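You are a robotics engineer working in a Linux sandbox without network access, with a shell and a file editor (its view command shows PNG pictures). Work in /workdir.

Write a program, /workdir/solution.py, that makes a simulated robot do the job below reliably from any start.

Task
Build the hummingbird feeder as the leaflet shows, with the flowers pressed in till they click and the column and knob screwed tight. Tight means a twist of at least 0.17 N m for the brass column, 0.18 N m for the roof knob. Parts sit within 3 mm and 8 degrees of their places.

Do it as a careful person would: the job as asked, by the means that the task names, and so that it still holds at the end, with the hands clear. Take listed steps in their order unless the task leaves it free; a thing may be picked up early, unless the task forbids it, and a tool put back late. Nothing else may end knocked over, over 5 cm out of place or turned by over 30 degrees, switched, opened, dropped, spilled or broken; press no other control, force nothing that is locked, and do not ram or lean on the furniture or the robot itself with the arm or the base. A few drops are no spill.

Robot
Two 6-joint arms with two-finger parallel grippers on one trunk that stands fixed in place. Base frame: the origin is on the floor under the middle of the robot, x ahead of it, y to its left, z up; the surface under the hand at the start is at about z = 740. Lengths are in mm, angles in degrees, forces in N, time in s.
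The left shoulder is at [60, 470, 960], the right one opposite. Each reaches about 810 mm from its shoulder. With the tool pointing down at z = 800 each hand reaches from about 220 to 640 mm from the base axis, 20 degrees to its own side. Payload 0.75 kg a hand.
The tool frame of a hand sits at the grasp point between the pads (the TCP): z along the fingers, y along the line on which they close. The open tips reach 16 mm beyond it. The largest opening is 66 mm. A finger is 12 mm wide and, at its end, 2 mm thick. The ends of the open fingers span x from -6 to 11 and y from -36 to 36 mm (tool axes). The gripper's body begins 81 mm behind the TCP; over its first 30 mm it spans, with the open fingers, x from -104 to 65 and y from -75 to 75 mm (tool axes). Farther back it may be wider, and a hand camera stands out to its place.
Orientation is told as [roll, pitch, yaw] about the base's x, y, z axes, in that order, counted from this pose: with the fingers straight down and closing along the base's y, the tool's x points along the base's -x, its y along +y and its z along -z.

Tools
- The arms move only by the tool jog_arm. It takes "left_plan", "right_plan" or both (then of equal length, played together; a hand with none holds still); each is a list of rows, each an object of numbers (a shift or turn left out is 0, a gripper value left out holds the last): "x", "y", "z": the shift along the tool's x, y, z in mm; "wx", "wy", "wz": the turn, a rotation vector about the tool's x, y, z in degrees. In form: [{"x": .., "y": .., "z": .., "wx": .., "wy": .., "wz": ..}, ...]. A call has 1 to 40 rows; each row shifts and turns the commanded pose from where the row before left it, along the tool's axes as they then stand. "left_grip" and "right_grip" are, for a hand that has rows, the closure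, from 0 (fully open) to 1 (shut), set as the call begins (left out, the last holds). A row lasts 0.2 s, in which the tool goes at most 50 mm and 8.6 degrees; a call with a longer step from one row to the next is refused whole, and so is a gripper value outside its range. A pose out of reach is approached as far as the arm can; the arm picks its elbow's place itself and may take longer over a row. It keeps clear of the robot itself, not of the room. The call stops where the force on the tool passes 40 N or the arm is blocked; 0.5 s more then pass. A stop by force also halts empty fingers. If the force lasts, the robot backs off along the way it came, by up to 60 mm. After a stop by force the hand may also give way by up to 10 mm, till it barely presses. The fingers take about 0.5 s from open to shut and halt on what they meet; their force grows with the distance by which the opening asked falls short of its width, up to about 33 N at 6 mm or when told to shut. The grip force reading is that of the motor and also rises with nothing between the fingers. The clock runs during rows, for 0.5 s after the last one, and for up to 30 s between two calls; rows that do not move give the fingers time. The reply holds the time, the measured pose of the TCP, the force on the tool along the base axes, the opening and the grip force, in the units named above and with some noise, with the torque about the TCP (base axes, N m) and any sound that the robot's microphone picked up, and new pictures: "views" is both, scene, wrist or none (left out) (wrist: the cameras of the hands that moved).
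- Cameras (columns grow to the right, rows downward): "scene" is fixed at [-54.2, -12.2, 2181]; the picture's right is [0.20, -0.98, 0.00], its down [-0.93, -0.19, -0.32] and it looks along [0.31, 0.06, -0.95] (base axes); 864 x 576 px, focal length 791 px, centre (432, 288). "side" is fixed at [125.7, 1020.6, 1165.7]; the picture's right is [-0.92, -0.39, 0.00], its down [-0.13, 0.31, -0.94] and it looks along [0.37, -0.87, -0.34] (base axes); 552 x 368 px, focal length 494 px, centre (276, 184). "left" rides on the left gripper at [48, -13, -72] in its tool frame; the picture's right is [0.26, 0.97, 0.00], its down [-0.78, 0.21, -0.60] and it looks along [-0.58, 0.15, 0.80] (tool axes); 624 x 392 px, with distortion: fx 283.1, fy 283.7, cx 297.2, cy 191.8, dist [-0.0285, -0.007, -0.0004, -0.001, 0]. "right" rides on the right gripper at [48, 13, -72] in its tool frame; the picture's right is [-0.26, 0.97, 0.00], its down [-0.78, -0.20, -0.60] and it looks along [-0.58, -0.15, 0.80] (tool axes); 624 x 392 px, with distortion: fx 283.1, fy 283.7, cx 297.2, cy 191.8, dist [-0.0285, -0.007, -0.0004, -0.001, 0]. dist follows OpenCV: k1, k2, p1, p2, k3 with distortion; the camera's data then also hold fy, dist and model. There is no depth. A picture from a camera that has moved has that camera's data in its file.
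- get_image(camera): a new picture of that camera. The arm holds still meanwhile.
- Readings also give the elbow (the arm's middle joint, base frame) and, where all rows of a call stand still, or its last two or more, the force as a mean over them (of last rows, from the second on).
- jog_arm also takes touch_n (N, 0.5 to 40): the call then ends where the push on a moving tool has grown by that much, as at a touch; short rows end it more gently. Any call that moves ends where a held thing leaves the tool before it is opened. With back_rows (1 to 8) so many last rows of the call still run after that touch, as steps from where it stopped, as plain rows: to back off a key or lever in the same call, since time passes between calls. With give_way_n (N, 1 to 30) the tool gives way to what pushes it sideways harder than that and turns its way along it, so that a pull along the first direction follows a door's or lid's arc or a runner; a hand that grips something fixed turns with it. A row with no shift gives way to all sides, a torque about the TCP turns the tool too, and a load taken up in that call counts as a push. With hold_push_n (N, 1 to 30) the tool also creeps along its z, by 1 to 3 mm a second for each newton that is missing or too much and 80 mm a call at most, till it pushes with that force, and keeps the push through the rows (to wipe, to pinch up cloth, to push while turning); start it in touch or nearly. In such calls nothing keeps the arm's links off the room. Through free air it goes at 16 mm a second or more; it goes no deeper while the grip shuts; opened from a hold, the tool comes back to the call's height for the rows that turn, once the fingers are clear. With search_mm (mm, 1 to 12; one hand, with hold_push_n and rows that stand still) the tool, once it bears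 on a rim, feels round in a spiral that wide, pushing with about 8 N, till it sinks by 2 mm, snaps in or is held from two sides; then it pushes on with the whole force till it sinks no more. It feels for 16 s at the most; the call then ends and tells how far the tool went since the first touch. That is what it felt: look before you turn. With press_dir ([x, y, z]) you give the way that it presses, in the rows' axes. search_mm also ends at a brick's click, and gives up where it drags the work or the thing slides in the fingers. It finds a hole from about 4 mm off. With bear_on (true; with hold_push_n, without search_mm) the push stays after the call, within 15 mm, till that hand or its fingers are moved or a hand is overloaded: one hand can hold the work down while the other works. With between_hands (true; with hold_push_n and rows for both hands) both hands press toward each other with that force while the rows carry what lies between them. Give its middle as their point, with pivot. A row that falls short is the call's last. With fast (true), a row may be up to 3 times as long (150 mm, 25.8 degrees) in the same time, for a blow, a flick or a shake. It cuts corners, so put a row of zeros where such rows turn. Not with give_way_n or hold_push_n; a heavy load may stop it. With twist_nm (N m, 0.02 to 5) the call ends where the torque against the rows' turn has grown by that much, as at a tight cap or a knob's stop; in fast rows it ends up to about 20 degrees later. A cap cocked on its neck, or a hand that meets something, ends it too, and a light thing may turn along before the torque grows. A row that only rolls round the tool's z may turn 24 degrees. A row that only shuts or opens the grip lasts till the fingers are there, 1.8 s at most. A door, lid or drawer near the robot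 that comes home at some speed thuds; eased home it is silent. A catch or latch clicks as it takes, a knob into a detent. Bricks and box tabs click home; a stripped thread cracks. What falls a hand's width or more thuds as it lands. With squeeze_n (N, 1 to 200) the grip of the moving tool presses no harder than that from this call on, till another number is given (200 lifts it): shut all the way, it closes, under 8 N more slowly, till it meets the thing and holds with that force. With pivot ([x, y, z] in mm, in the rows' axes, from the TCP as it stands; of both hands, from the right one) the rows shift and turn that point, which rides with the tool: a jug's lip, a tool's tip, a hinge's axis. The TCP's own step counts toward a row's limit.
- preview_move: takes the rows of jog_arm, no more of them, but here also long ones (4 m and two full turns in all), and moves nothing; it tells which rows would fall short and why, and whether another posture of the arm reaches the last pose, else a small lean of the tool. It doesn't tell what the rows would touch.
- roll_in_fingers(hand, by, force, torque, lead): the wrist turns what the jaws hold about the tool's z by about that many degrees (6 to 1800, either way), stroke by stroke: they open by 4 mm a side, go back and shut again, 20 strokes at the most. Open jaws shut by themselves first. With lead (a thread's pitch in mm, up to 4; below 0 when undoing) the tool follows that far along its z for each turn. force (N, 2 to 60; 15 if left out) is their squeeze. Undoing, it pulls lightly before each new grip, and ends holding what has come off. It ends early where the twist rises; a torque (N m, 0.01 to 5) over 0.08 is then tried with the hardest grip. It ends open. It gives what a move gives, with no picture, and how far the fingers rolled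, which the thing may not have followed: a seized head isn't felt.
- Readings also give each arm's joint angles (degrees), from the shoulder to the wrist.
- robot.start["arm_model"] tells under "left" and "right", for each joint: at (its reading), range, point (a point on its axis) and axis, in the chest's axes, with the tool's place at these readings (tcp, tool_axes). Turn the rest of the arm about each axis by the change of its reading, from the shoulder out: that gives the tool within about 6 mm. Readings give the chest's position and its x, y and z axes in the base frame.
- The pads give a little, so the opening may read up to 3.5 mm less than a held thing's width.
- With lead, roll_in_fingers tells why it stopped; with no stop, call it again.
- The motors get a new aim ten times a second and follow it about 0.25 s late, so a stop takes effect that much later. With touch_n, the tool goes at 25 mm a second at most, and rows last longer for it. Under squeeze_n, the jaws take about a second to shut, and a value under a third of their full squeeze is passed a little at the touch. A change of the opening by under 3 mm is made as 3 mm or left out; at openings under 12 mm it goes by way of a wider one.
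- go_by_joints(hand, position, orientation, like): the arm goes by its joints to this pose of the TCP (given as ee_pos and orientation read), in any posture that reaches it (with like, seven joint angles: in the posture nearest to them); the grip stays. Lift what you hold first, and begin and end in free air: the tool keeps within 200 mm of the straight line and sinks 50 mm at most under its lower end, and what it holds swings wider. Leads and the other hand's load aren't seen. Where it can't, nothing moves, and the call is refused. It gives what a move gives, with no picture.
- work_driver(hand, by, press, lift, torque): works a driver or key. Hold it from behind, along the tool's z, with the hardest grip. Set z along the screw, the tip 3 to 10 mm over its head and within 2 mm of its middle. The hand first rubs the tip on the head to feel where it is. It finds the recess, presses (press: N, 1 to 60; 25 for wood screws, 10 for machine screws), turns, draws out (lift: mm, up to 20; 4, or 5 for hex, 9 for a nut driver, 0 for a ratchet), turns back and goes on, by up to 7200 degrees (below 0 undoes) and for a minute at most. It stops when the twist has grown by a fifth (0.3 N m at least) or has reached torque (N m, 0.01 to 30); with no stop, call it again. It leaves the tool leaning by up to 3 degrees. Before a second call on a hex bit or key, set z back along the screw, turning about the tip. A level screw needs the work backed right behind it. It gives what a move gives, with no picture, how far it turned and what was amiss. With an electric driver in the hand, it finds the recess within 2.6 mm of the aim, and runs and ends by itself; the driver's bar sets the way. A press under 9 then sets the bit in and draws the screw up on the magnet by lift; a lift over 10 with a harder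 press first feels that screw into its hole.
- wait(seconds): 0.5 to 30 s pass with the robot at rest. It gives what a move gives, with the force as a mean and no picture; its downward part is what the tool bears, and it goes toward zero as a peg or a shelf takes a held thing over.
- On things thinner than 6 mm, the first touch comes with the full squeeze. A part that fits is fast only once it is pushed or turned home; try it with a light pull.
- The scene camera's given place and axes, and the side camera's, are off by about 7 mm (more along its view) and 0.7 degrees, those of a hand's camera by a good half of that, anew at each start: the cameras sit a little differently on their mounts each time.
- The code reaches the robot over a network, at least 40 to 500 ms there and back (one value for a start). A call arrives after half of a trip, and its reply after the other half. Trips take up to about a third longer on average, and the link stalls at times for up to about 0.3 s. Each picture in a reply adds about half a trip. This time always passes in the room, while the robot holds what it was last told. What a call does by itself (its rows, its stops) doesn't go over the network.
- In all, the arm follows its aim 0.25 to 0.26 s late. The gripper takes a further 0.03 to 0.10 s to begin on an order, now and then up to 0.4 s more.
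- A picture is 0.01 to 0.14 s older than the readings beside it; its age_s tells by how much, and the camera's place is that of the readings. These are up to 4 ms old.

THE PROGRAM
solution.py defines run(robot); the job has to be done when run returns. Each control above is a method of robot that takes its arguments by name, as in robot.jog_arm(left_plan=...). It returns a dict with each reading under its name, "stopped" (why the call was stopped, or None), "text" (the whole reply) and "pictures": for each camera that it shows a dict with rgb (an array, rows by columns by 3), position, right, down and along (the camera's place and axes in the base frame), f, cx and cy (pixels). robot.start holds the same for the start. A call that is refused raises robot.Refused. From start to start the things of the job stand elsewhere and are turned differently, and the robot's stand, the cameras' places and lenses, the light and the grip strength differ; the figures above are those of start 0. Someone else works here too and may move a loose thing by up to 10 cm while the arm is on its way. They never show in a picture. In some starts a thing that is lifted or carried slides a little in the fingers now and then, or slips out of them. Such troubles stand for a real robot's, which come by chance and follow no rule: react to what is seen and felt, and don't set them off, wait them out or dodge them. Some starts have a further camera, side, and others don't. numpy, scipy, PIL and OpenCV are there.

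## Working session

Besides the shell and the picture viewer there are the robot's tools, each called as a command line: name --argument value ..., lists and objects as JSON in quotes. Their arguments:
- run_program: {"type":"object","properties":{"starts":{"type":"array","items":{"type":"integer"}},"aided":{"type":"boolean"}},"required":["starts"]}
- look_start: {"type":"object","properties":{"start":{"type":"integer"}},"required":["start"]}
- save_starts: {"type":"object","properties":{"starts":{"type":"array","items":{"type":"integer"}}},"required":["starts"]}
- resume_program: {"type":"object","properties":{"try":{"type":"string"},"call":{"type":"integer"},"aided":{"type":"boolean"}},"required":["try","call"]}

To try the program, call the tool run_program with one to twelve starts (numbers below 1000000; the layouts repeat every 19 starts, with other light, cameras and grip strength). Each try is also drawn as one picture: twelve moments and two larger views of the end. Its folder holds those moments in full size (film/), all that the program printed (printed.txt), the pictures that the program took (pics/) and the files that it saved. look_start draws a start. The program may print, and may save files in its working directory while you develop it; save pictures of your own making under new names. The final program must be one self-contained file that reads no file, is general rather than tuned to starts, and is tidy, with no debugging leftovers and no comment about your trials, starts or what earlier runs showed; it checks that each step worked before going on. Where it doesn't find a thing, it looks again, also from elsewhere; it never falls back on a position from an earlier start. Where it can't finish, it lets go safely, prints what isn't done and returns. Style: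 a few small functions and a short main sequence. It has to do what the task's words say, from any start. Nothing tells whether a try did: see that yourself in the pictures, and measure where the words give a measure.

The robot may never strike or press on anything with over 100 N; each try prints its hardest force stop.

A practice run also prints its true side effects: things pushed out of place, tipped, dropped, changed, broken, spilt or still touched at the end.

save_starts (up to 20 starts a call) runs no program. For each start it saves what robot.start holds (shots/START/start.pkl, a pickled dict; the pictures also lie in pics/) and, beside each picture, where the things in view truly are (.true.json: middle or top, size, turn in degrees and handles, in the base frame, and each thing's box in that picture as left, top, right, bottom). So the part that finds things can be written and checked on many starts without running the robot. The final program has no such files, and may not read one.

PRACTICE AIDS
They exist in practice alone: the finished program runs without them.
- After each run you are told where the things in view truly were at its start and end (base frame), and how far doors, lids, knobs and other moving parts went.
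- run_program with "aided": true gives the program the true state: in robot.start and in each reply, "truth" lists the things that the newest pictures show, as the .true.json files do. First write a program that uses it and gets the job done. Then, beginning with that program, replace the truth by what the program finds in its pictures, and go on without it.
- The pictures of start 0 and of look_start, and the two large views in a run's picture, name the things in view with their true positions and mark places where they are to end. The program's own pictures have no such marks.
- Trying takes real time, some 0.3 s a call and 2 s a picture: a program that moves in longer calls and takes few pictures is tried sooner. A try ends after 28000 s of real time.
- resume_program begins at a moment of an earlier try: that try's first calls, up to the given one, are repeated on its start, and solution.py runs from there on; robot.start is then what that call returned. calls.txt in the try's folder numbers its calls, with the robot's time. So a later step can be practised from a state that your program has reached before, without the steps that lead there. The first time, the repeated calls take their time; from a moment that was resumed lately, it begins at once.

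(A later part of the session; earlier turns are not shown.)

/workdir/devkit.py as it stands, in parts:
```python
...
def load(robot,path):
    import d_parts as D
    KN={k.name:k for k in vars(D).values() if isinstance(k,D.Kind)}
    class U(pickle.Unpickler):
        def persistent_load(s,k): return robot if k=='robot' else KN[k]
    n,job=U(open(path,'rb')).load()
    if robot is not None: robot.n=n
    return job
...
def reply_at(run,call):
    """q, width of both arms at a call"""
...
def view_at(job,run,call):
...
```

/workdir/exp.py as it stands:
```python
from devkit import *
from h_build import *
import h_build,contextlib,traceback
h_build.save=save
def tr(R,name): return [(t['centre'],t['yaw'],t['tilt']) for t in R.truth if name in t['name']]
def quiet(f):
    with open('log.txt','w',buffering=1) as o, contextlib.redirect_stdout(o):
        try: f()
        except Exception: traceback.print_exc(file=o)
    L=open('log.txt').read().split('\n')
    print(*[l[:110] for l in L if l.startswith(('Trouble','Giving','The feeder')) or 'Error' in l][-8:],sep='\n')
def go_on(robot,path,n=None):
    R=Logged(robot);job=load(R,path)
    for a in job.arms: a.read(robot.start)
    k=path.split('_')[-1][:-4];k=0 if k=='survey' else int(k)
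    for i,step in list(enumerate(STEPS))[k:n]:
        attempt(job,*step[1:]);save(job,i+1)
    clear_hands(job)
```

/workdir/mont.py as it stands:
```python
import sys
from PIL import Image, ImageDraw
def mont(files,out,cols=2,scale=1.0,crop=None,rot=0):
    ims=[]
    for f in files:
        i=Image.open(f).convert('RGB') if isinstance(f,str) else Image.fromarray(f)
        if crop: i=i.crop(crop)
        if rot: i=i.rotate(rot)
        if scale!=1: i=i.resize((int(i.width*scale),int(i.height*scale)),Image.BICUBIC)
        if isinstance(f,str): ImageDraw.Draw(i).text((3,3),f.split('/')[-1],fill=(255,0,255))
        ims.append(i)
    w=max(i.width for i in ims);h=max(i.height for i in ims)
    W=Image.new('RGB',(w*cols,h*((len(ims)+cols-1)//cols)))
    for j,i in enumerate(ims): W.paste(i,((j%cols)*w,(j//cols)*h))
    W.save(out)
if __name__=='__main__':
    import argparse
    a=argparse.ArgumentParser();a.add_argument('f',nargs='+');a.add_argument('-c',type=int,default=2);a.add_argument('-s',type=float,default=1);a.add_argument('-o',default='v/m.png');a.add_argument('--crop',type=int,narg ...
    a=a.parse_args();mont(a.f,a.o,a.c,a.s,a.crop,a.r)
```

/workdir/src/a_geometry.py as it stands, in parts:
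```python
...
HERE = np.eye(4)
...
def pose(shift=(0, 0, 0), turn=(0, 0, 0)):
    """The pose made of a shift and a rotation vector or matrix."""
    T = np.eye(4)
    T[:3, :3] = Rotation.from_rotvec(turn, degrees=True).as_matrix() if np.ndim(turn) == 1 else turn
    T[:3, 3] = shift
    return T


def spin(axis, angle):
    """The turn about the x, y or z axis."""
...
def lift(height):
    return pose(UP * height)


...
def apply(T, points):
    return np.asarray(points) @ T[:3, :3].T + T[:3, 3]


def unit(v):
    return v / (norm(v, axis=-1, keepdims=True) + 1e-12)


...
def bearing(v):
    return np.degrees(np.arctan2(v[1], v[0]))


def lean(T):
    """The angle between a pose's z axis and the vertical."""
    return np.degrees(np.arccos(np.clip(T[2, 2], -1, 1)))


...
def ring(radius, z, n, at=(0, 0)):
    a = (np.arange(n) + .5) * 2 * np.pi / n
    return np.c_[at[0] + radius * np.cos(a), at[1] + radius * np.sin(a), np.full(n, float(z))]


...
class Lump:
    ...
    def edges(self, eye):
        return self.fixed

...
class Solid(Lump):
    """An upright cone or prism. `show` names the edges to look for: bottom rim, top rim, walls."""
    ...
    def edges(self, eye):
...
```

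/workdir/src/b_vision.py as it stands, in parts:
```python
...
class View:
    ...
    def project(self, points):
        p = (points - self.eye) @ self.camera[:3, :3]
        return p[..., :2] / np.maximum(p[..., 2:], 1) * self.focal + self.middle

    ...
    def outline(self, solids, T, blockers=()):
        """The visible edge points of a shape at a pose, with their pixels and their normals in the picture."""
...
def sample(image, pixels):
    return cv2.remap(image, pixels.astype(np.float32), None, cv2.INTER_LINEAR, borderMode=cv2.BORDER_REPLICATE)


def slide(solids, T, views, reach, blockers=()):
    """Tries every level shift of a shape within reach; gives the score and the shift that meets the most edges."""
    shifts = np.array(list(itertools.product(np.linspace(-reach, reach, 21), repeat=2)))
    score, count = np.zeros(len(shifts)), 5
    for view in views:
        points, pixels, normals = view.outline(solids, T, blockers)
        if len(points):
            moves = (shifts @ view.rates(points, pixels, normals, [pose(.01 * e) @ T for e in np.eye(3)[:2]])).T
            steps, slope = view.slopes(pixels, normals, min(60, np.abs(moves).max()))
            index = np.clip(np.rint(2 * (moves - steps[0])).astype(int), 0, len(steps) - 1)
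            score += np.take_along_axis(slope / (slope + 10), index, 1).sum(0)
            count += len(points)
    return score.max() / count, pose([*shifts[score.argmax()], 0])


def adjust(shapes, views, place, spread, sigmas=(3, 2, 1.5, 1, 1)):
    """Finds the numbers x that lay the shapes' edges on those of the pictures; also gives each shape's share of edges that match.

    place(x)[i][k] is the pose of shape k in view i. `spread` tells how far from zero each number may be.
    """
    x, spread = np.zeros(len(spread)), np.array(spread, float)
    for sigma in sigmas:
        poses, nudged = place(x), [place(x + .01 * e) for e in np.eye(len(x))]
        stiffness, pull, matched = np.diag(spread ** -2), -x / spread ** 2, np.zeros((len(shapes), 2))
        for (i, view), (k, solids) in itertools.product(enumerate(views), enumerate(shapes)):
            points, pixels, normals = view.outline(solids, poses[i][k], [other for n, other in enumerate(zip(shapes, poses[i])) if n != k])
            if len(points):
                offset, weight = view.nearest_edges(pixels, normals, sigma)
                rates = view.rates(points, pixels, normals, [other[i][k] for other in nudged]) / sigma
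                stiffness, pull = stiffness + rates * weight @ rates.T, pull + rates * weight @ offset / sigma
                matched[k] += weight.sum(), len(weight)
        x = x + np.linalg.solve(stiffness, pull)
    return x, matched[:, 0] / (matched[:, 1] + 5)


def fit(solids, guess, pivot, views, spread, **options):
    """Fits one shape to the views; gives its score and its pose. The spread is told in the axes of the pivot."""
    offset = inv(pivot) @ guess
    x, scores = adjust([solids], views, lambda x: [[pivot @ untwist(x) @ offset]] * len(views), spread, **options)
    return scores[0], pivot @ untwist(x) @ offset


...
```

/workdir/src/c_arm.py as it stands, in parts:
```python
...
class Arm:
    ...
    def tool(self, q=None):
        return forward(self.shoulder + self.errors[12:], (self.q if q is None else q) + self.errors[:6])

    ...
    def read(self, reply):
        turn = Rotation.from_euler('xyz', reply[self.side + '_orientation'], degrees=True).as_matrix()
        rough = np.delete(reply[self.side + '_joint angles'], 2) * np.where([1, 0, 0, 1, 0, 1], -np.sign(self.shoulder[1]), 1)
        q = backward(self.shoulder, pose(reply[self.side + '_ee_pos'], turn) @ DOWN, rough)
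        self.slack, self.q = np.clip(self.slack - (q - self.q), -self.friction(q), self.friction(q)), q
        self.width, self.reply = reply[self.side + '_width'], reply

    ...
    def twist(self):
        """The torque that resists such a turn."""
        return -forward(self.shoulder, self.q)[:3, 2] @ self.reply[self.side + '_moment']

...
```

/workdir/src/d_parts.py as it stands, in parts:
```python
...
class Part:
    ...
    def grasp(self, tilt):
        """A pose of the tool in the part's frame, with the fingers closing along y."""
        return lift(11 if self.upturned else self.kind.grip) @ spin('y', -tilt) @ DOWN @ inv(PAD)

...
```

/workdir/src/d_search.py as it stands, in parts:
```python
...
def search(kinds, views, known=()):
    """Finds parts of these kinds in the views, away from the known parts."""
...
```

```bash
cd /workdir; cat > t8.py <<'EOF'
from exp import *
import re
# in-hand flower views of batch 041: (run, call, tilt)
cases=[]
for run in sorted(os.path.basename(p) for p in glob.glob('runs/041_*')):
    L=open(f'runs/{run}/log.txt').read().split('\n')
    C=[l for l in open(f'runs/{run}/calls.log')]
    w={};held=[]
    for k,l in enumerate(C):
        if 'jog_arm' in l:
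            s='left' if 'left_plan' in l else 'right';v=l.split('|')[1].split();w[s]=(float(v[-2]),float(v[-1]))
        elif 'get_image' in l:
            s='left' if 'left' in l else 'right'
            if s in w and w[s][1]>25: held.append((int(l.split()[0]),s,w[s][0]))
    holds=[];kind=tilt=None
    for l in L:
        if l.startswith('  plan'): kind=l.split()[1];tilt=float(re.search(r'tilt (\S+)',l).group(1))
        if l.startswith('  hold'): holds.append((kind,tilt,l))
    print(run,len(held),len(holds))
    if len(held)==len(holds):
        for (c,s,wd),(kind,tilt,l) in zip(held,holds):
            if kind=='flower': cases.append((run,c,tilt,wd,l))
pickle.dump(cases,open('/tmp/cases.pkl','wb'));print(len(cases))
EOF
python3 t8.py; python3 - <<'EOF'
import json,glob
for t in json.load(open(glob.glob('/workdir/shots/0/pics/*scene.true.json')[0]))['things']:
    if 'flower' in t['name']: print(t);break
EOF
```

```text
041_start1 11 11
041_start14 18 18
041_start16 12 12
041_start2 15 15
041_start3 22 22
041_start5 16 16
041_start6 15 15
041_start7 16 16
61
{'name': 'feeder flower', 'centre': [363.0, -202.0, 753.0], 'size': [28.0, 28.0, 27.0], 'yaw': 90.0, 'tilt': 0, 'foot_top_z': [740.0, 767.0], 'box': [574, 338, 589, 353]}
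```

```bash
cd /workdir; cat > t9.py <<'EOF'
from exp import *
from mont import mont
cases=pickle.load(open('/tmp/cases.pkl','rb'))
jobs={};V=[]
for run,c,tilt,wd,l in cases:
    if run not in jobs: jobs[run]=load(None,f'runs/{run}/state_5.pkl') if os.path.exists(f'runs/{run}/state_5.pkl') else None
    v=view_at(jobs[run],run,c);V.append((run,c,tilt,wd,l,v))
    v.arm=None
pickle.dump(V,open('/tmp/fviews.pkl','wb'))
ims=[]
for run,c,tilt,wd,l,v in V:
    p=v.project((v.tool@PAD)[:3,3]).astype(int);im=cv2.resize(v.rgb[max(0,p[1]-70):p[1]+70,p[0]-70:p[0]+70],(150,150))
    cv2.putText(im,f'{run[9:]}:{c} {tilt:.0f} {wd}',(1,10),0,.38,(255,0,255));ims.append(im)
mont(ims,'v/m.png',10)
EOF
python3 t9.py
```

```text
(no output)
```

View /workdir/v/m.png

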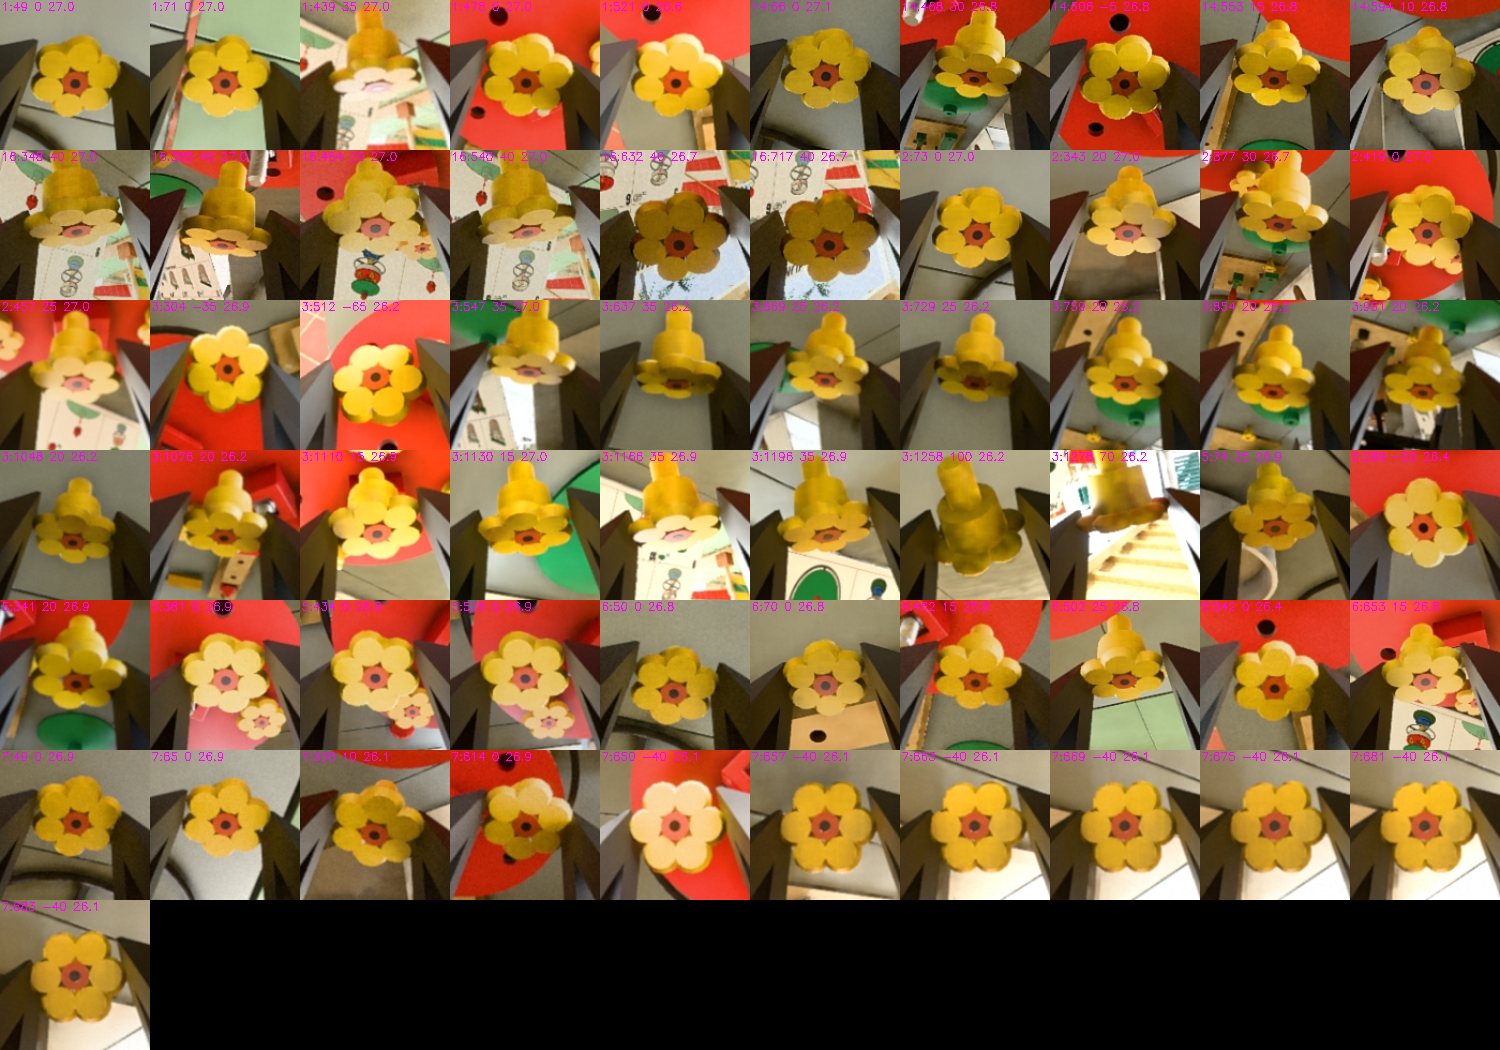

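```bash
cd /workdir; cat > t10.py <<'EOF'
from exp import *
V=pickle.load(open('/tmp/fviews.pkl','rb'))
def model(p):
    S=[Solid(p['sr'],0,p['sr'],p['sh'],'bw'),Solid(p['br'],p['sh'],p['br'],p['z0'],'bw')]
    for at in ring(p['c'],0,6)[:,:2]:
        s=Solid(p['r'],p['z0'],p['r'],p['z1'],'bt',at=at)
        s.fixed=s.fixed[(s.fixed[:,:2]-at)@unit(at)>0];S.append(s)
    S+=[Solid(p['cr'],p['z1']-1,p['cr'],p['cz'],'t'),Solid(p['hr'],p['z1']-1,p['hr'],p['hz'],'t')]
    return S
p=dict(sr=3.5,sh=12,br=7.6,c=8.8,r=5.1,z0=22.4,z1=24.6,cr=4.3,cz=25,hr=1.6,hz=25.2)
part=Part(FLOWER,HERE);S=model(p);items=[]
for run,c,tilt,wd,l,v in V:
    pad=v.tool@PAD;T0=v.tool@inv(part.grasp(tilt))
    f=[fit(S,T0@spin('z',y),pad,[v],[2,.3,2,.5,3,.5])+(y,) for y in (0,15,30,45)]
    s,T,y=max(f,key=first)
    print(run[9:],c,tilt,wd,y,np.round([a[0] for a in f],2),twist(inv(pad)@T@inv(inv(pad)@T0@spin('z',y)))[[0,2,4]]) if s<.55 or wd<26.5 else 0
    if s>.5: items.append((v,T))
print(len(items))
def total(p,keep=False):
    S=model(p);r=[fit(S,T,v.tool@PAD,[v],[1,.3,1,.5,2,1],sigmas=(1,.7)) for v,T in items]
    if keep: items[:]=[(v,T) for (v,_),(s,T) in zip(items,r)]
    return np.mean([s for s,T in r])
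for rnd in range(3):
    best=total(p,True)
    for k in p:
        for d in ((-.4,.4) if rnd<2 else (-.2,.2)):
            while True:
                q=dict(p);q[k]+=d;s=total(q)
                if s>best: best,p=s,q
                else: break
    print(round(best,3),{k:round(v,1) for k,v in p.items()},flush=True)
EOF
time python3 t10.py
```

```text
1 49 0.0 27.0 30 [0.21 0.28 0.54 0.31] [-1.59  0.55 -0.32]
1 71 0.0 27.0 30 [0.24 0.31 0.53 0.32] [-1.24  0.4  -1.04]
1 439 35.0 27.0 45 [0.35 0.36 0.35 0.43] [-1.04  0.69 -3.  ]
14 594 10.0 26.8 45 [0.39 0.39 0.42 0.42] [ 0.43 -0.75 -2.5 ]
16 380 40.0 27.0 0 [0.48 0.44 0.41 0.42] [ 0.22 -0.75 -1.11]
16 464 20.0 27.0 30 [0.44 0.45 0.55 0.47] [-0.08  0.68  0.96]
16 632 40.0 26.7 0 [0.44 0.43 0.36 0.41] [ 0.17 -0.19  0.93]
16 717 40.0 26.7 45 [0.4  0.44 0.38 0.44] [ 0.38 -0.94 -0.35]
2 377 30.0 26.7 0 [0.37 0.32 0.31 0.33] [-1.    2.1  -1.92]
2 457 25.0 27.0 30 [0.29 0.32 0.4  0.33] [-0.11 -0.63 -3.38]
3 304 -35.0 26.9 30 [0.37 0.32 0.45 0.31] [ 0.79  1.42 -0.55]
3 512 -65.0 26.2 45 [0.41 0.42 0.44 0.62] [-2.58  2.71 -2.5 ]
3 547 35.0 27.0 15 [0.28 0.32 0.32 0.3 ] [ 0.66 -0.65 -1.44]
3 637 35.0 26.2 45 [0.38 0.37 0.41 0.41] [ 0.58 -1.66  0.74]
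3 669 25.0 26.2 45 [0.48 0.44 0.51 0.55] [ 0.11 -0.09  0.03]
3 729 25.0 26.2 45 [0.45 0.45 0.46 0.55] [ 0.21 -0.72  0.33]
3 759 20.0 26.2 45 [0.42 0.42 0.44 0.55] [ 0.84 -1.94 -1.72]
3 854 20.0 26.2 45 [0.33 0.4  0.37 0.4 ] [-0.49  1.59  1.06]
3 951 20.0 26.2 30 [0.33 0.34 0.39 0.37] [0.24 0.28 0.69]
3 1048 20.0 26.2 30 [0.23 0.29 0.31 0.31] [ 0.91 -0.6  -0.18]
3 1076 20.0 26.2 45 [0.33 0.4  0.42 0.46] [-0.07 -1.76  0.12]
3 1110 15.0 26.9 30 [0.34 0.39 0.49 0.34] [ 0.72 -1.39 -2.06]
3 1130 15.0 27.0 30 [0.35 0.35 0.38 0.35] [ 0.17  0.34 -1.1 ]
3 1166 35.0 26.9 45 [0.4  0.41 0.4  0.43] [-0.96  1.3  -1.35]
3 1196 35.0 26.9 0 [0.4  0.36 0.39 0.39] [-0.62  0.8   0.66]
3 1258 100.0 26.2 45 [0.29 0.34 0.31 0.34] [-0.53  0.84 -0.32]
3 1278 70.0 26.2 45 [0.36 0.35 0.35 0.49] [-0.12  1.01 -0.18]
5 289 -20.0 26.4 15 [0.39 0.53 0.46 0.42] [ 0.71 -0.79  2.21]
5 341 20.0 26.9 30 [0.37 0.37 0.46 0.41] [ 0.26 -1.54  0.47]
6 50 0.0 26.8 30 [0.25 0.2  0.26 0.22] [-0.31  0.58 -1.3 ]
6 70 0.0 26.8 15 [0.3  0.34 0.33 0.32] [-0.27 -1.31 -0.49]
6 462 15.0 26.8 30 [0.35 0.37 0.49 0.38] [ 0.98 -1.76 -2.37]
6 502 25.0 26.8 15 [0.43 0.47 0.47 0.44] [ 0.3  -1.69  0.72]
6 542 0.0 26.4 30 [0.37 0.36 0.39 0.36] [-0.67  0.04 -1.53]
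7 49 0.0 26.9 15 [0.4  0.42 0.41 0.38] [-0.45  2.1  -1.4 ]
7 338 10.0 26.1 15 [0.33 0.36 0.35 0.34] [-1.01  1.19 -2.08]
7 650 -40.0 26.1 45 [0.41 0.33 0.38 0.6 ] [ 0.28 -0.6   1.48]
7 657 -40.0 26.1 45 [0.44 0.34 0.38 0.67] [-0.67  0.97 -0.76]
7 663 -40.0 26.1 45 [0.43 0.35 0.4  0.68] [-0.5   0.64  0.1 ]
7 669 -40.0 26.1 45 [0.41 0.36 0.38 0.68] [-0.42  0.41  0.52]
7 675 -40.0 26.1 45 [0.4  0.35 0.38 0.68] [-0.36  0.41 -0.7 ]
7 681 -40.0 26.1 45 [0.41 0.35 0.37 0.68] [-0.32  0.23  0.87]
7 683 -40.0 26.1 45 [0.45 0.36 0.42 0.66] [-0.42  0.32 -0.11]
33
0.527 {'sr': 3.5, 'sh': 11.2, 'br': 7.6, 'c': 8.8, 'r': 5.1, 'z0': 22.8, 'z1': 24.6, 'cr': 4.3, 'cz': 25, 'hr': 1.6, 'hz': 26.0}
0.542 {'sr': 3.5, 'sh': 10.8, 'br': 7.6, 'c': 8.8, 'r': 5.1, 'z0': 22.8, 'z1': 24.6, 'cr': 4.3, 'cz': 25.4, 'hr': 1.6, 'hz': 26.4}
0.557 {'sr': 3.7, 'sh': 11.0, 'br': 7.6, 'c': 8.8, 'r': 5.1, 'z0': 23.0, 'z1': 24.4, 'cr': 4.3, 'cz': 25.4, 'hr': 1.4, 'hz': 26.8}
real	0m15.241s
user	0m15.215s
sys	0m0.212s
```

```bash
cd /workdir; cat > t11.py <<'EOF'
from exp import *
from mont import mont
V=pickle.load(open('/tmp/fviews.pkl','rb'))
exec(open('t10.py').read().split("p=dict")[0].split("\n",2)[2])
p={'sr': 3.6, 'sh': 11.5, 'br': 7.6, 'c': 8.8, 'r': 5.1, 'z0': 22.8, 'z1': 24.6, 'cr': 4.3, 'cz': 25.4, 'hr': 1.5, 'hz': 26.4}
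part=Part(FLOWER,HERE);S=model(p);ims=[]
for run,c,tilt,wd,l,v in V:
    if (run[9:],c) not in (('6',50),('7',49),('3',1130),('6',542),('2',457),('3',547),('14',594),('3',1258)): continue
    pad=v.tool@PAD;T0=v.tool@inv(part.grasp(tilt))
    f=[fit(S,T0@spin('z',y),pad,[v],[2,.3,2,.5,3,.5])+(y,) for y in (0,15,30,45)]
    s,T,y=max(f,key=first)
    im=cv2.resize(v.rgb,None,fx=3,fy=3,interpolation=cv2.INTER_CUBIC)
    for u in v.outline(S,T)[1]: cv2.circle(im,tuple(((u+.5)*3-.5).astype(int)),2,(0,0,255),-1)
    q=(v.project(apply(T,16*UP))*3).astype(int);im=im[max(0,q[1]-190):q[1]+190,q[0]-190:q[0]+190].copy()
    cv2.putText(im,f'{run[9:]}:{c} {s:.2f} {y}',(1,15),0,.6,(255,0,255));ims.append(im)
mont(ims,'v/m.png',4)
EOF
python3 t11.py
```

```text
(no output)
```

View /workdir/v/m.png

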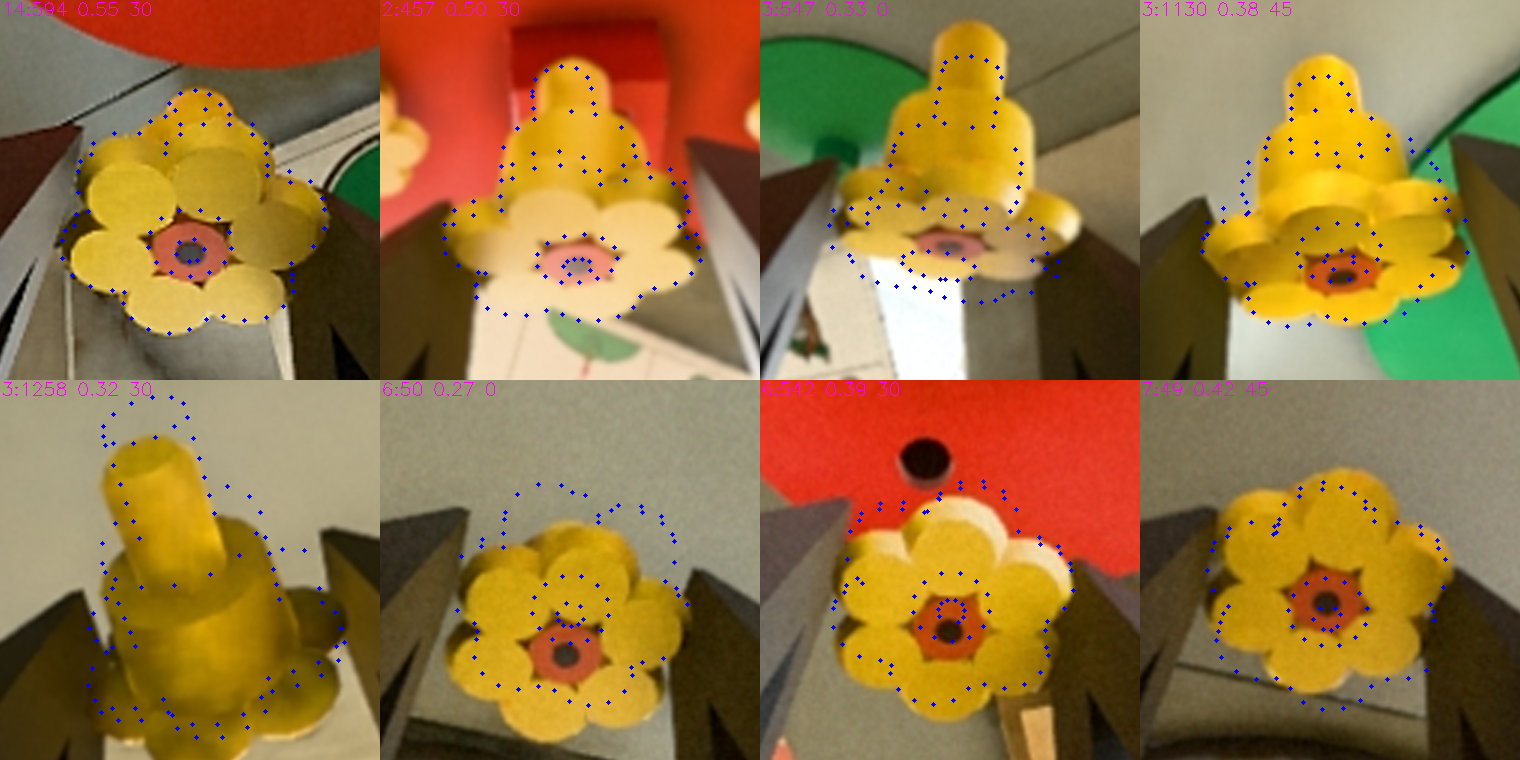

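```bash
cd /workdir; python3 - <<'EOF'
import re
s=open('src/b_vision.py').read()
old=s[s.index('def slide('):s.index('def adjust(')]
new='''def scan(solids, T, views, moves, blockers=()):
    """Tries small moves of a shape from the pose T; gives the score and the move that meets the most edges."""
    score, count, poses = np.zeros(len(moves)), 5, moves @ T
    for view in views:
        points, pixels, normals = view.outline(solids, T, blockers)
        if len(points):
            pixels = view.project(points @ poses[:, :3, :3].transpose(0, 2, 1) + poses[:, None, :3, 3])
            slope = norm(sample(view.tone, pixels + .7 * normals) - sample(view.tone, pixels - .7 * normals), axis=2)
            score += (slope / (slope + 14)).sum(1)
            count += len(points)
    return score.max() / count, moves[score.argmax()]


@functools.cache
def shifts(reach, axes=(0, 1)):
    """A square grid of shifts along two axes."""
    moves = np.tile(HERE, (21 * 21, 1, 1))
    moves[:, axes, 3] = list(itertools.product(np.linspace(-reach, reach, 21), repeat=2))
    return moves


'''
open('src/b_vision.py','w').write(s.replace(old,old+new))
EOF
cat > t10.py <<'EOF'
from exp import *
V=pickle.load(open('/tmp/fviews.pkl','rb'))
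def model(p):
    S=[Solid(p['sr'],0,p['sr'],p['sh'],'bw'),Solid(p['br'],p['sh'],p['br'],p['z0'],'bw')]
    for at in ring(p['c'],0,6)[:,:2]:
        s=Solid(p['r'],p['z0'],p['r'],p['z1'],'bt',at=at)
        s.fixed=s.fixed[(s.fixed[:,:2]-at)@unit(at)>0];S.append(s)
    S+=[Solid(p['cr'],p['z1']-1,p['cr'],p['cz'],'t'),Solid(p['hr'],p['z1']-1,p['hr'],p['hz'],'t')]
    return S
def locate(S,v,T0):
    pad=v.tool@PAD;f=[]
    for y in (0,15,30,45):
      for a in (-8,0,8):
        T=pad@spin('y',a)@inv(pad)@T0@spin('z',y)
        s,M=scan(S,T,[v],pad@shifts(5,(0,2))@inv(pad));f.append((s,M@T,y))
    f=sorted(f,key=first)[-4:]
    return max((fit(S,T,pad,[v],[2,.3,2,.5,3,.5],sigmas=(2,1.5,1,1))+(y,) for s,T,y in f),key=first)
if __name__=='__main__':
  p=dict(sr=3.8,sh=12,br=8,c=9,r=5,z0=22,z1=26,cr=4.3,cz=26.4,hr=1.5,hz=26.8)
  part=Part(FLOWER,HERE)
  def total(p,keep=False):
    S=model(p);r=[fit(S,T,v.tool@PAD,[v],[1,.3,1,.5,2,1],sigmas=(1,.7)) for v,T in items]
    if keep: items[:]=[(v,T) for (v,_),(s,T) in zip(items,r)]
    return np.mean([s for s,T in r])
  for big in range(2):
    S=model(p);items=[];rows=[]
    for run,c,tilt,wd,l,v in V[:-6]:
        T0=v.tool@inv(part.grasp(tilt));s,T,y=locate(S,v,T0);pad=v.tool@PAD
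        rows.append((s,*twist(inv(pad)@T@inv(inv(pad)@T0@spin('z',y)))[[0,1,2,4]]))
        if s>.45: items.append((v,T))
    rows=np.array(rows);print(len(items),np.sort(rows[:,0]),np.median(rows,0),rows.std(0))
    for rnd in range(3):
      best=total(p,True)
      for k in p:
        for d in ((-.4,.4) if rnd<1 else (-.2,.2)):
            while True:
                q=dict(p);q[k]+=d;s=total(q)
                if s>best: best,p=s,q
                else: break
    print(round(best,3),{k:round(v,1) for k,v in p.items()},flush=True)
EOF
time python3 t10.py
```

```text
54 [0.44 0.48 0.49 0.5  0.51 0.52 0.54 0.54 0.55 0.56 0.56 0.56 0.57 0.57 0.57 0.58 0.58 0.59 0.6  0.6  0.6  0.6  0.61 0.61 0.61 0.62 0.62 0.62 0.62 0.62 0.62 0.63 0.63 0.63 0.63 0.64 0.64 0.64 0.64 0.64 0.66 0.67 0.67
 0.67 0.68 0.68 0.68 0.68 0.68 0.68 0.69 0.69 0.69 0.69 0.72] [ 0.62 -1.57  0.09  2.    2.14] [0.06 1.8  0.26 2.49 3.66]
0.544 {'sr': 3.8, 'sh': 11.2, 'br': 8, 'c': 9, 'r': 5, 'z0': 22, 'z1': 26, 'cr': 4.3, 'cz': 26.6, 'hr': 1.5, 'hz': 26.8}
54 [0.45 0.48 0.49 0.49 0.52 0.54 0.54 0.55 0.55 0.56 0.56 0.58 0.58 0.59 0.59 0.59 0.6  0.6  0.61 0.61 0.61 0.61 0.62 0.62 0.62 0.63 0.63 0.63 0.63 0.63 0.63 0.63 0.64 0.65 0.65 0.65 0.65 0.65 0.65 0.66 0.66 0.66 0.66
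 0.67 0.68 0.68 0.68 0.69 0.69 0.69 0.7  0.7  0.7  0.71 0.72] [ 0.63 -1.73  0.12  2.59  1.9 ] [0.06 1.82 0.29 2.44 3.65]
0.573 {'sr': 3.8, 'sh': 11.2, 'br': 8, 'c': 9, 'r': 4.8, 'z0': 21.8, 'z1': 26.2, 'cr': 4.1, 'cz': 26.8, 'hr': 1.5, 'hz': 26.8}
real	0m51.385s
user	0m50.467s
sys	0m1.096s
```

```bash
cd /workdir; cat > t12.py <<'EOF'
from t10 import *
jobs={};W=[];part=Part(FLOWER,HERE);done=set()
for run,c,tilt,wd,l,v in V:
    if run not in jobs: jobs[run]=load(None,f'runs/{run}/state_5.pkl')
    job=jobs[run];C=open(f'runs/{run}/calls.log').read().split('\n')
    side=[s for s in ('left','right') if s in C[c-1]][0]
    g=max(k for k in range(c) if f"'{side}_grip': 1.0" in C[k])+1
    s=max(k for k in range(g) if 'get_image' in C[k] and side in C[k])+1
    if (run,g) in done: continue
    done.add((run,g))
    sv=view_at(job,run,s);arm=sv.arm
    T=arm.tool(reply_at(run,g)[0][side])@inv(part.grasp(tilt))
    sv.arm=None
    if lean(T)<10 and abs(T[2,3]-740)<4: W.append((run,s,sv,T,v,tilt))
pickle.dump(W,open('/tmp/sviews.pkl','wb'))
p=dict(sr=3.8,sh=11.5,br=8,c=9,r=4.8,z0=22,z1=26,cr=4.1,cz=26.7,hr=1.5,hz=26.8)
S=model(p);Z=[]
for run,s,sv,T,v,tilt in W:
    T0=pose([*T[:2,3],740],bearing(T[:,0])*UP)
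    f=[]
    for y in (0,15,30,45):
        P=T0@spin('z',y);sc,M=scan(S,P,[sv],shifts(6));f.append(fit(S,M@P,pose((M@P)[:3,3]),[sv],[6,6,6,.3,.3,4],sigmas=(2,1.5,1,1,.7,.7)))
    sc,P=max(f,key=first);Z.append((sc,P[2,3]-740,T[2,3]-740,tilt))
Z=np.array(Z);print(len(Z),np.median(Z,0),Z.std(0));print(Z[np.argsort(Z[:,3])].T.round(1))
EOF
time python3 t12.py
```

```text
36 [0.65 0.74 1.65 5.  ] [ 0.05  3.57  1.4  18.48]
[[  0.5   0.7   0.7   0.6   0.7   0.6   0.7   0.6   0.6   0.7   0.7   0.7   0.6   0.7   0.7   0.7   0.6   0.7   0.6   0.7   0.6   0.7   0.6   0.6   0.6   0.6   0.5   0.6   0.7   0.7   0.6   0.6   0.7   0.8   0.7   0.7]
 [  1.2   3.9   4.3   2.8   3.5   2.9   4.4   3.1   4.6   4.9   3.1   3.8   4.5   4.5   4.5   3.7   2.1   4.4   0.1  -0.9  -2.9  -1.3  -0.8   0.3  -2.5  -1.4  -5.3  -2.4  -3.4  -5.4  -4.6  -3.   -4.8  -5.1  -4.5  -3.2]
 [  3.9   2.9   1.5   0.6   3.3   0.5   0.6   1.9   0.1   2.4  -0.8   1.7   1.1   2.5   2.6   1.9  -0.7   3.3  -0.8   3.    0.1   0.7   1.9   0.3   0.6   1.6   1.8   3.2   0.7   2.5   1.8   1.8   3.   -2.6   0.1   1.6]
 [-40.  -35.   -5.    0.    0.    0.    0.    0.    0.    0.    0.    0.    0.    0.    0.    0.    0.    0.   10.   15.   15.   15.   15.   20.   20.   20.   25.   25.   25.   30.   35.   35.   35.   40.   40.   40. ]]
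real	0m6.737s
user	0m5.814s
sys	0m1.159s
```

```bash
cd /workdir; cat > t13.py <<'EOF'
from t10 import *
from scipy.optimize import minimize
W=pickle.load(open('/tmp/sviews.pkl','rb'));part=Part(FLOWER,HERE)
p=dict(sr=3.8,sh=11.5,br=8,c=9,r=5,z0=22,z1=26,cr=4.1,cz=26.7,hr=1.5,hz=26.8)
def start(S):
    items=[]
    for run,s,sv,T,v,tilt in W:
        T0=pose([*T[:2,3],740],bearing(T[:,0])*UP);f=[]
        for y in (0,15,30,45):
            P=T0@spin('z',y);sc,M=scan(S,P,[sv],shifts(6));f.append(fit(S,M@P,pose((M@P)[:3,3]),[sv],[6,6,.05,.05,.05,4],sigmas=(2,1.5,1,1)))
        sc,P=max(f,key=first);items.append((sv,P,pose(P[:3,3]),[2,2,.02,.05,.05,3]))
        # in the hand: the height stays, the rest is free
        H=v.tool@inv(part.grasp(tilt))@inv(T)@pose([*T[:2,3],740],T[:3,:3]);f=[]
        for y in (0,15,30,45):
            P=H@spin('z',y);sc,M=scan(S,P,[v],H@shifts(4)@inv(H));f.append(fit(S,M@P,M@H@lift(24),[v],[4,4,.3,1,1,4],sigmas=(2,1.5,1,1)))
        sc,P=max(f,key=first)
        if sc>.5: items.append((v,P,P@lift(24),[2,2,.05,1,1,3]))
    return items
def total(p):
    S=model(p);return np.mean([fit(S,T,piv,[v],sp,sigmas=(1.2,.8,.6))[0] for v,T,piv,sp in items])
for big in range(2):
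    items=start(model(p));print(len(items));best=total(p)
    for rnd in range(2):
      for k in [(a,) for a in p]+[('z0','z1','cz','hz'),('z1','cz','hz'),('sh','z0')]:
        for d in ((-.4,.4) if rnd<1 else (-.2,.2)):
            while True:
                q=dict(p)
                for a in k:q[a]+=d
                s=total(q)
                if s>best: best,p=s,q
                else: break
      print(round(best,3),{k:round(v,1) for k,v in p.items()},flush=True)
from mont import mont
ims=[];S=model(p)
for v,T,piv,sp in items[1::4][:15]:
    s,T=fit(S,T,piv,[v],sp,sigmas=(1.2,.8,.6));k=3 if norm(v.eye-T[:3,3])<125 else 5
    im=cv2.resize(v.rgb,None,fx=k,fy=k,interpolation=cv2.INTER_CUBIC)
    for u in v.outline(S,T)[1]: cv2.circle(im,tuple(((u+.5)*k-.5).astype(int)),2,(0,0,255),-1)
    q=(v.project(apply(T,16*UP))*k).astype(int);im=im[max(0,q[1]-160):q[1]+160,q[0]-150:q[0]+150].copy()
    cv2.putText(im,f'{s:.2f}',(1,15),0,.6,(255,0,255));ims.append(im)
mont(ims,'v/m.png',5)
EOF
time python3 t13.py
```

```text
69
0.513 {'sr': 3.4, 'sh': 11.5, 'br': 8, 'c': 9, 'r': 5, 'z0': 23.2, 'z1': 26, 'cr': 4.1, 'cz': 26.7, 'hr': 1.5, 'hz': 26.8}
0.549 {'sr': 3.4, 'sh': 11.5, 'br': 8, 'c': 9, 'r': 5.2, 'z0': 23.6, 'z1': 25.4, 'cr': 4.1, 'cz': 26.7, 'hr': 1.5, 'hz': 27.0}
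69
0.57 {'sr': 3.4, 'sh': 11.9, 'br': 8, 'c': 9, 'r': 5.2, 'z0': 24.0, 'z1': 25.4, 'cr': 4.1, 'cz': 27.1, 'hr': 1.5, 'hz': 27.4}
0.595 {'sr': 3.4, 'sh': 11.9, 'br': 8, 'c': 9, 'r': 5.4, 'z0': 24.4, 'z1': 25.2, 'cr': 4.1, 'cz': 27.1, 'hr': 1.5, 'hz': 27.2}
real	1m12.145s
user	1m11.440s
sys	0m0.980s
```

View /workdir/v/m.png

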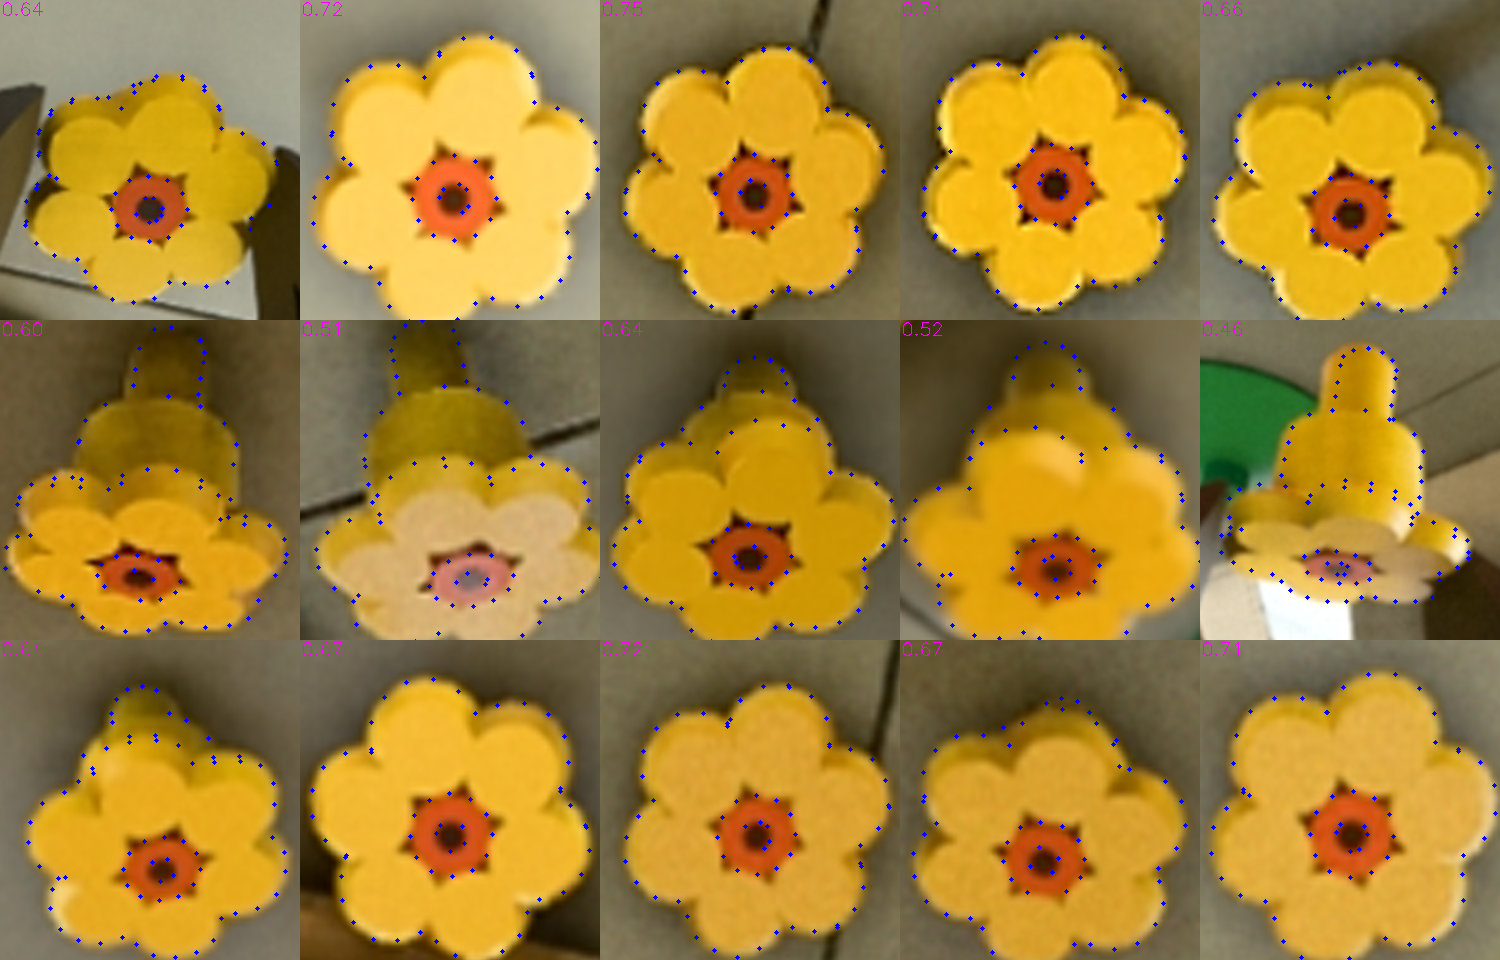

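```bash
cd /workdir; sed -i "s/s=Solid(p\['r'\],p\['z0'\],p\['r'\],p\['z1'\]/s=Solid(p['r'],p['z0'],p['r1'],p['z1']/" t10.py
sed -i "s/^p=dict.*/p=dict(sr=3.5,sh=12,br=8,c=9,r=5.4,r1=4.6,z0=23.6,z1=26.6,cr=4.1,cz=27,hr=1.5,hz=27.2)/" t13.py; time python3 t13.py
```

```text
72
0.591 {'sr': 3.1, 'sh': 12, 'br': 8, 'c': 9, 'r': 5.4, 'r1': 4.2, 'z0': 24.0, 'z1': 26.6, 'cr': 4.1, 'cz': 27.4, 'hr': 1.5, 'hz': 27.2}
0.595 {'sr': 3.3, 'sh': 11.8, 'br': 8, 'c': 9, 'r': 5.4, 'r1': 4.2, 'z0': 24.0, 'z1': 26.6, 'cr': 3.9, 'cz': 27.2, 'hr': 1.5, 'hz': 27.2}
72
0.606 {'sr': 3.3, 'sh': 11.8, 'br': 8, 'c': 9, 'r': 5.4, 'r1': 4.2, 'z0': 24.0, 'z1': 26.6, 'cr': 3.9, 'cz': 27.2, 'hr': 1.5, 'hz': 27.2}
0.606 {'sr': 3.3, 'sh': 12.0, 'br': 8, 'c': 9, 'r': 5.4, 'r1': 4.2, 'z0': 24.0, 'z1': 26.6, 'cr': 3.9, 'cz': 27.2, 'hr': 1.5, 'hz': 27.2}
real	1m11.447s
user	1m10.622s
sys	0m0.968s
```

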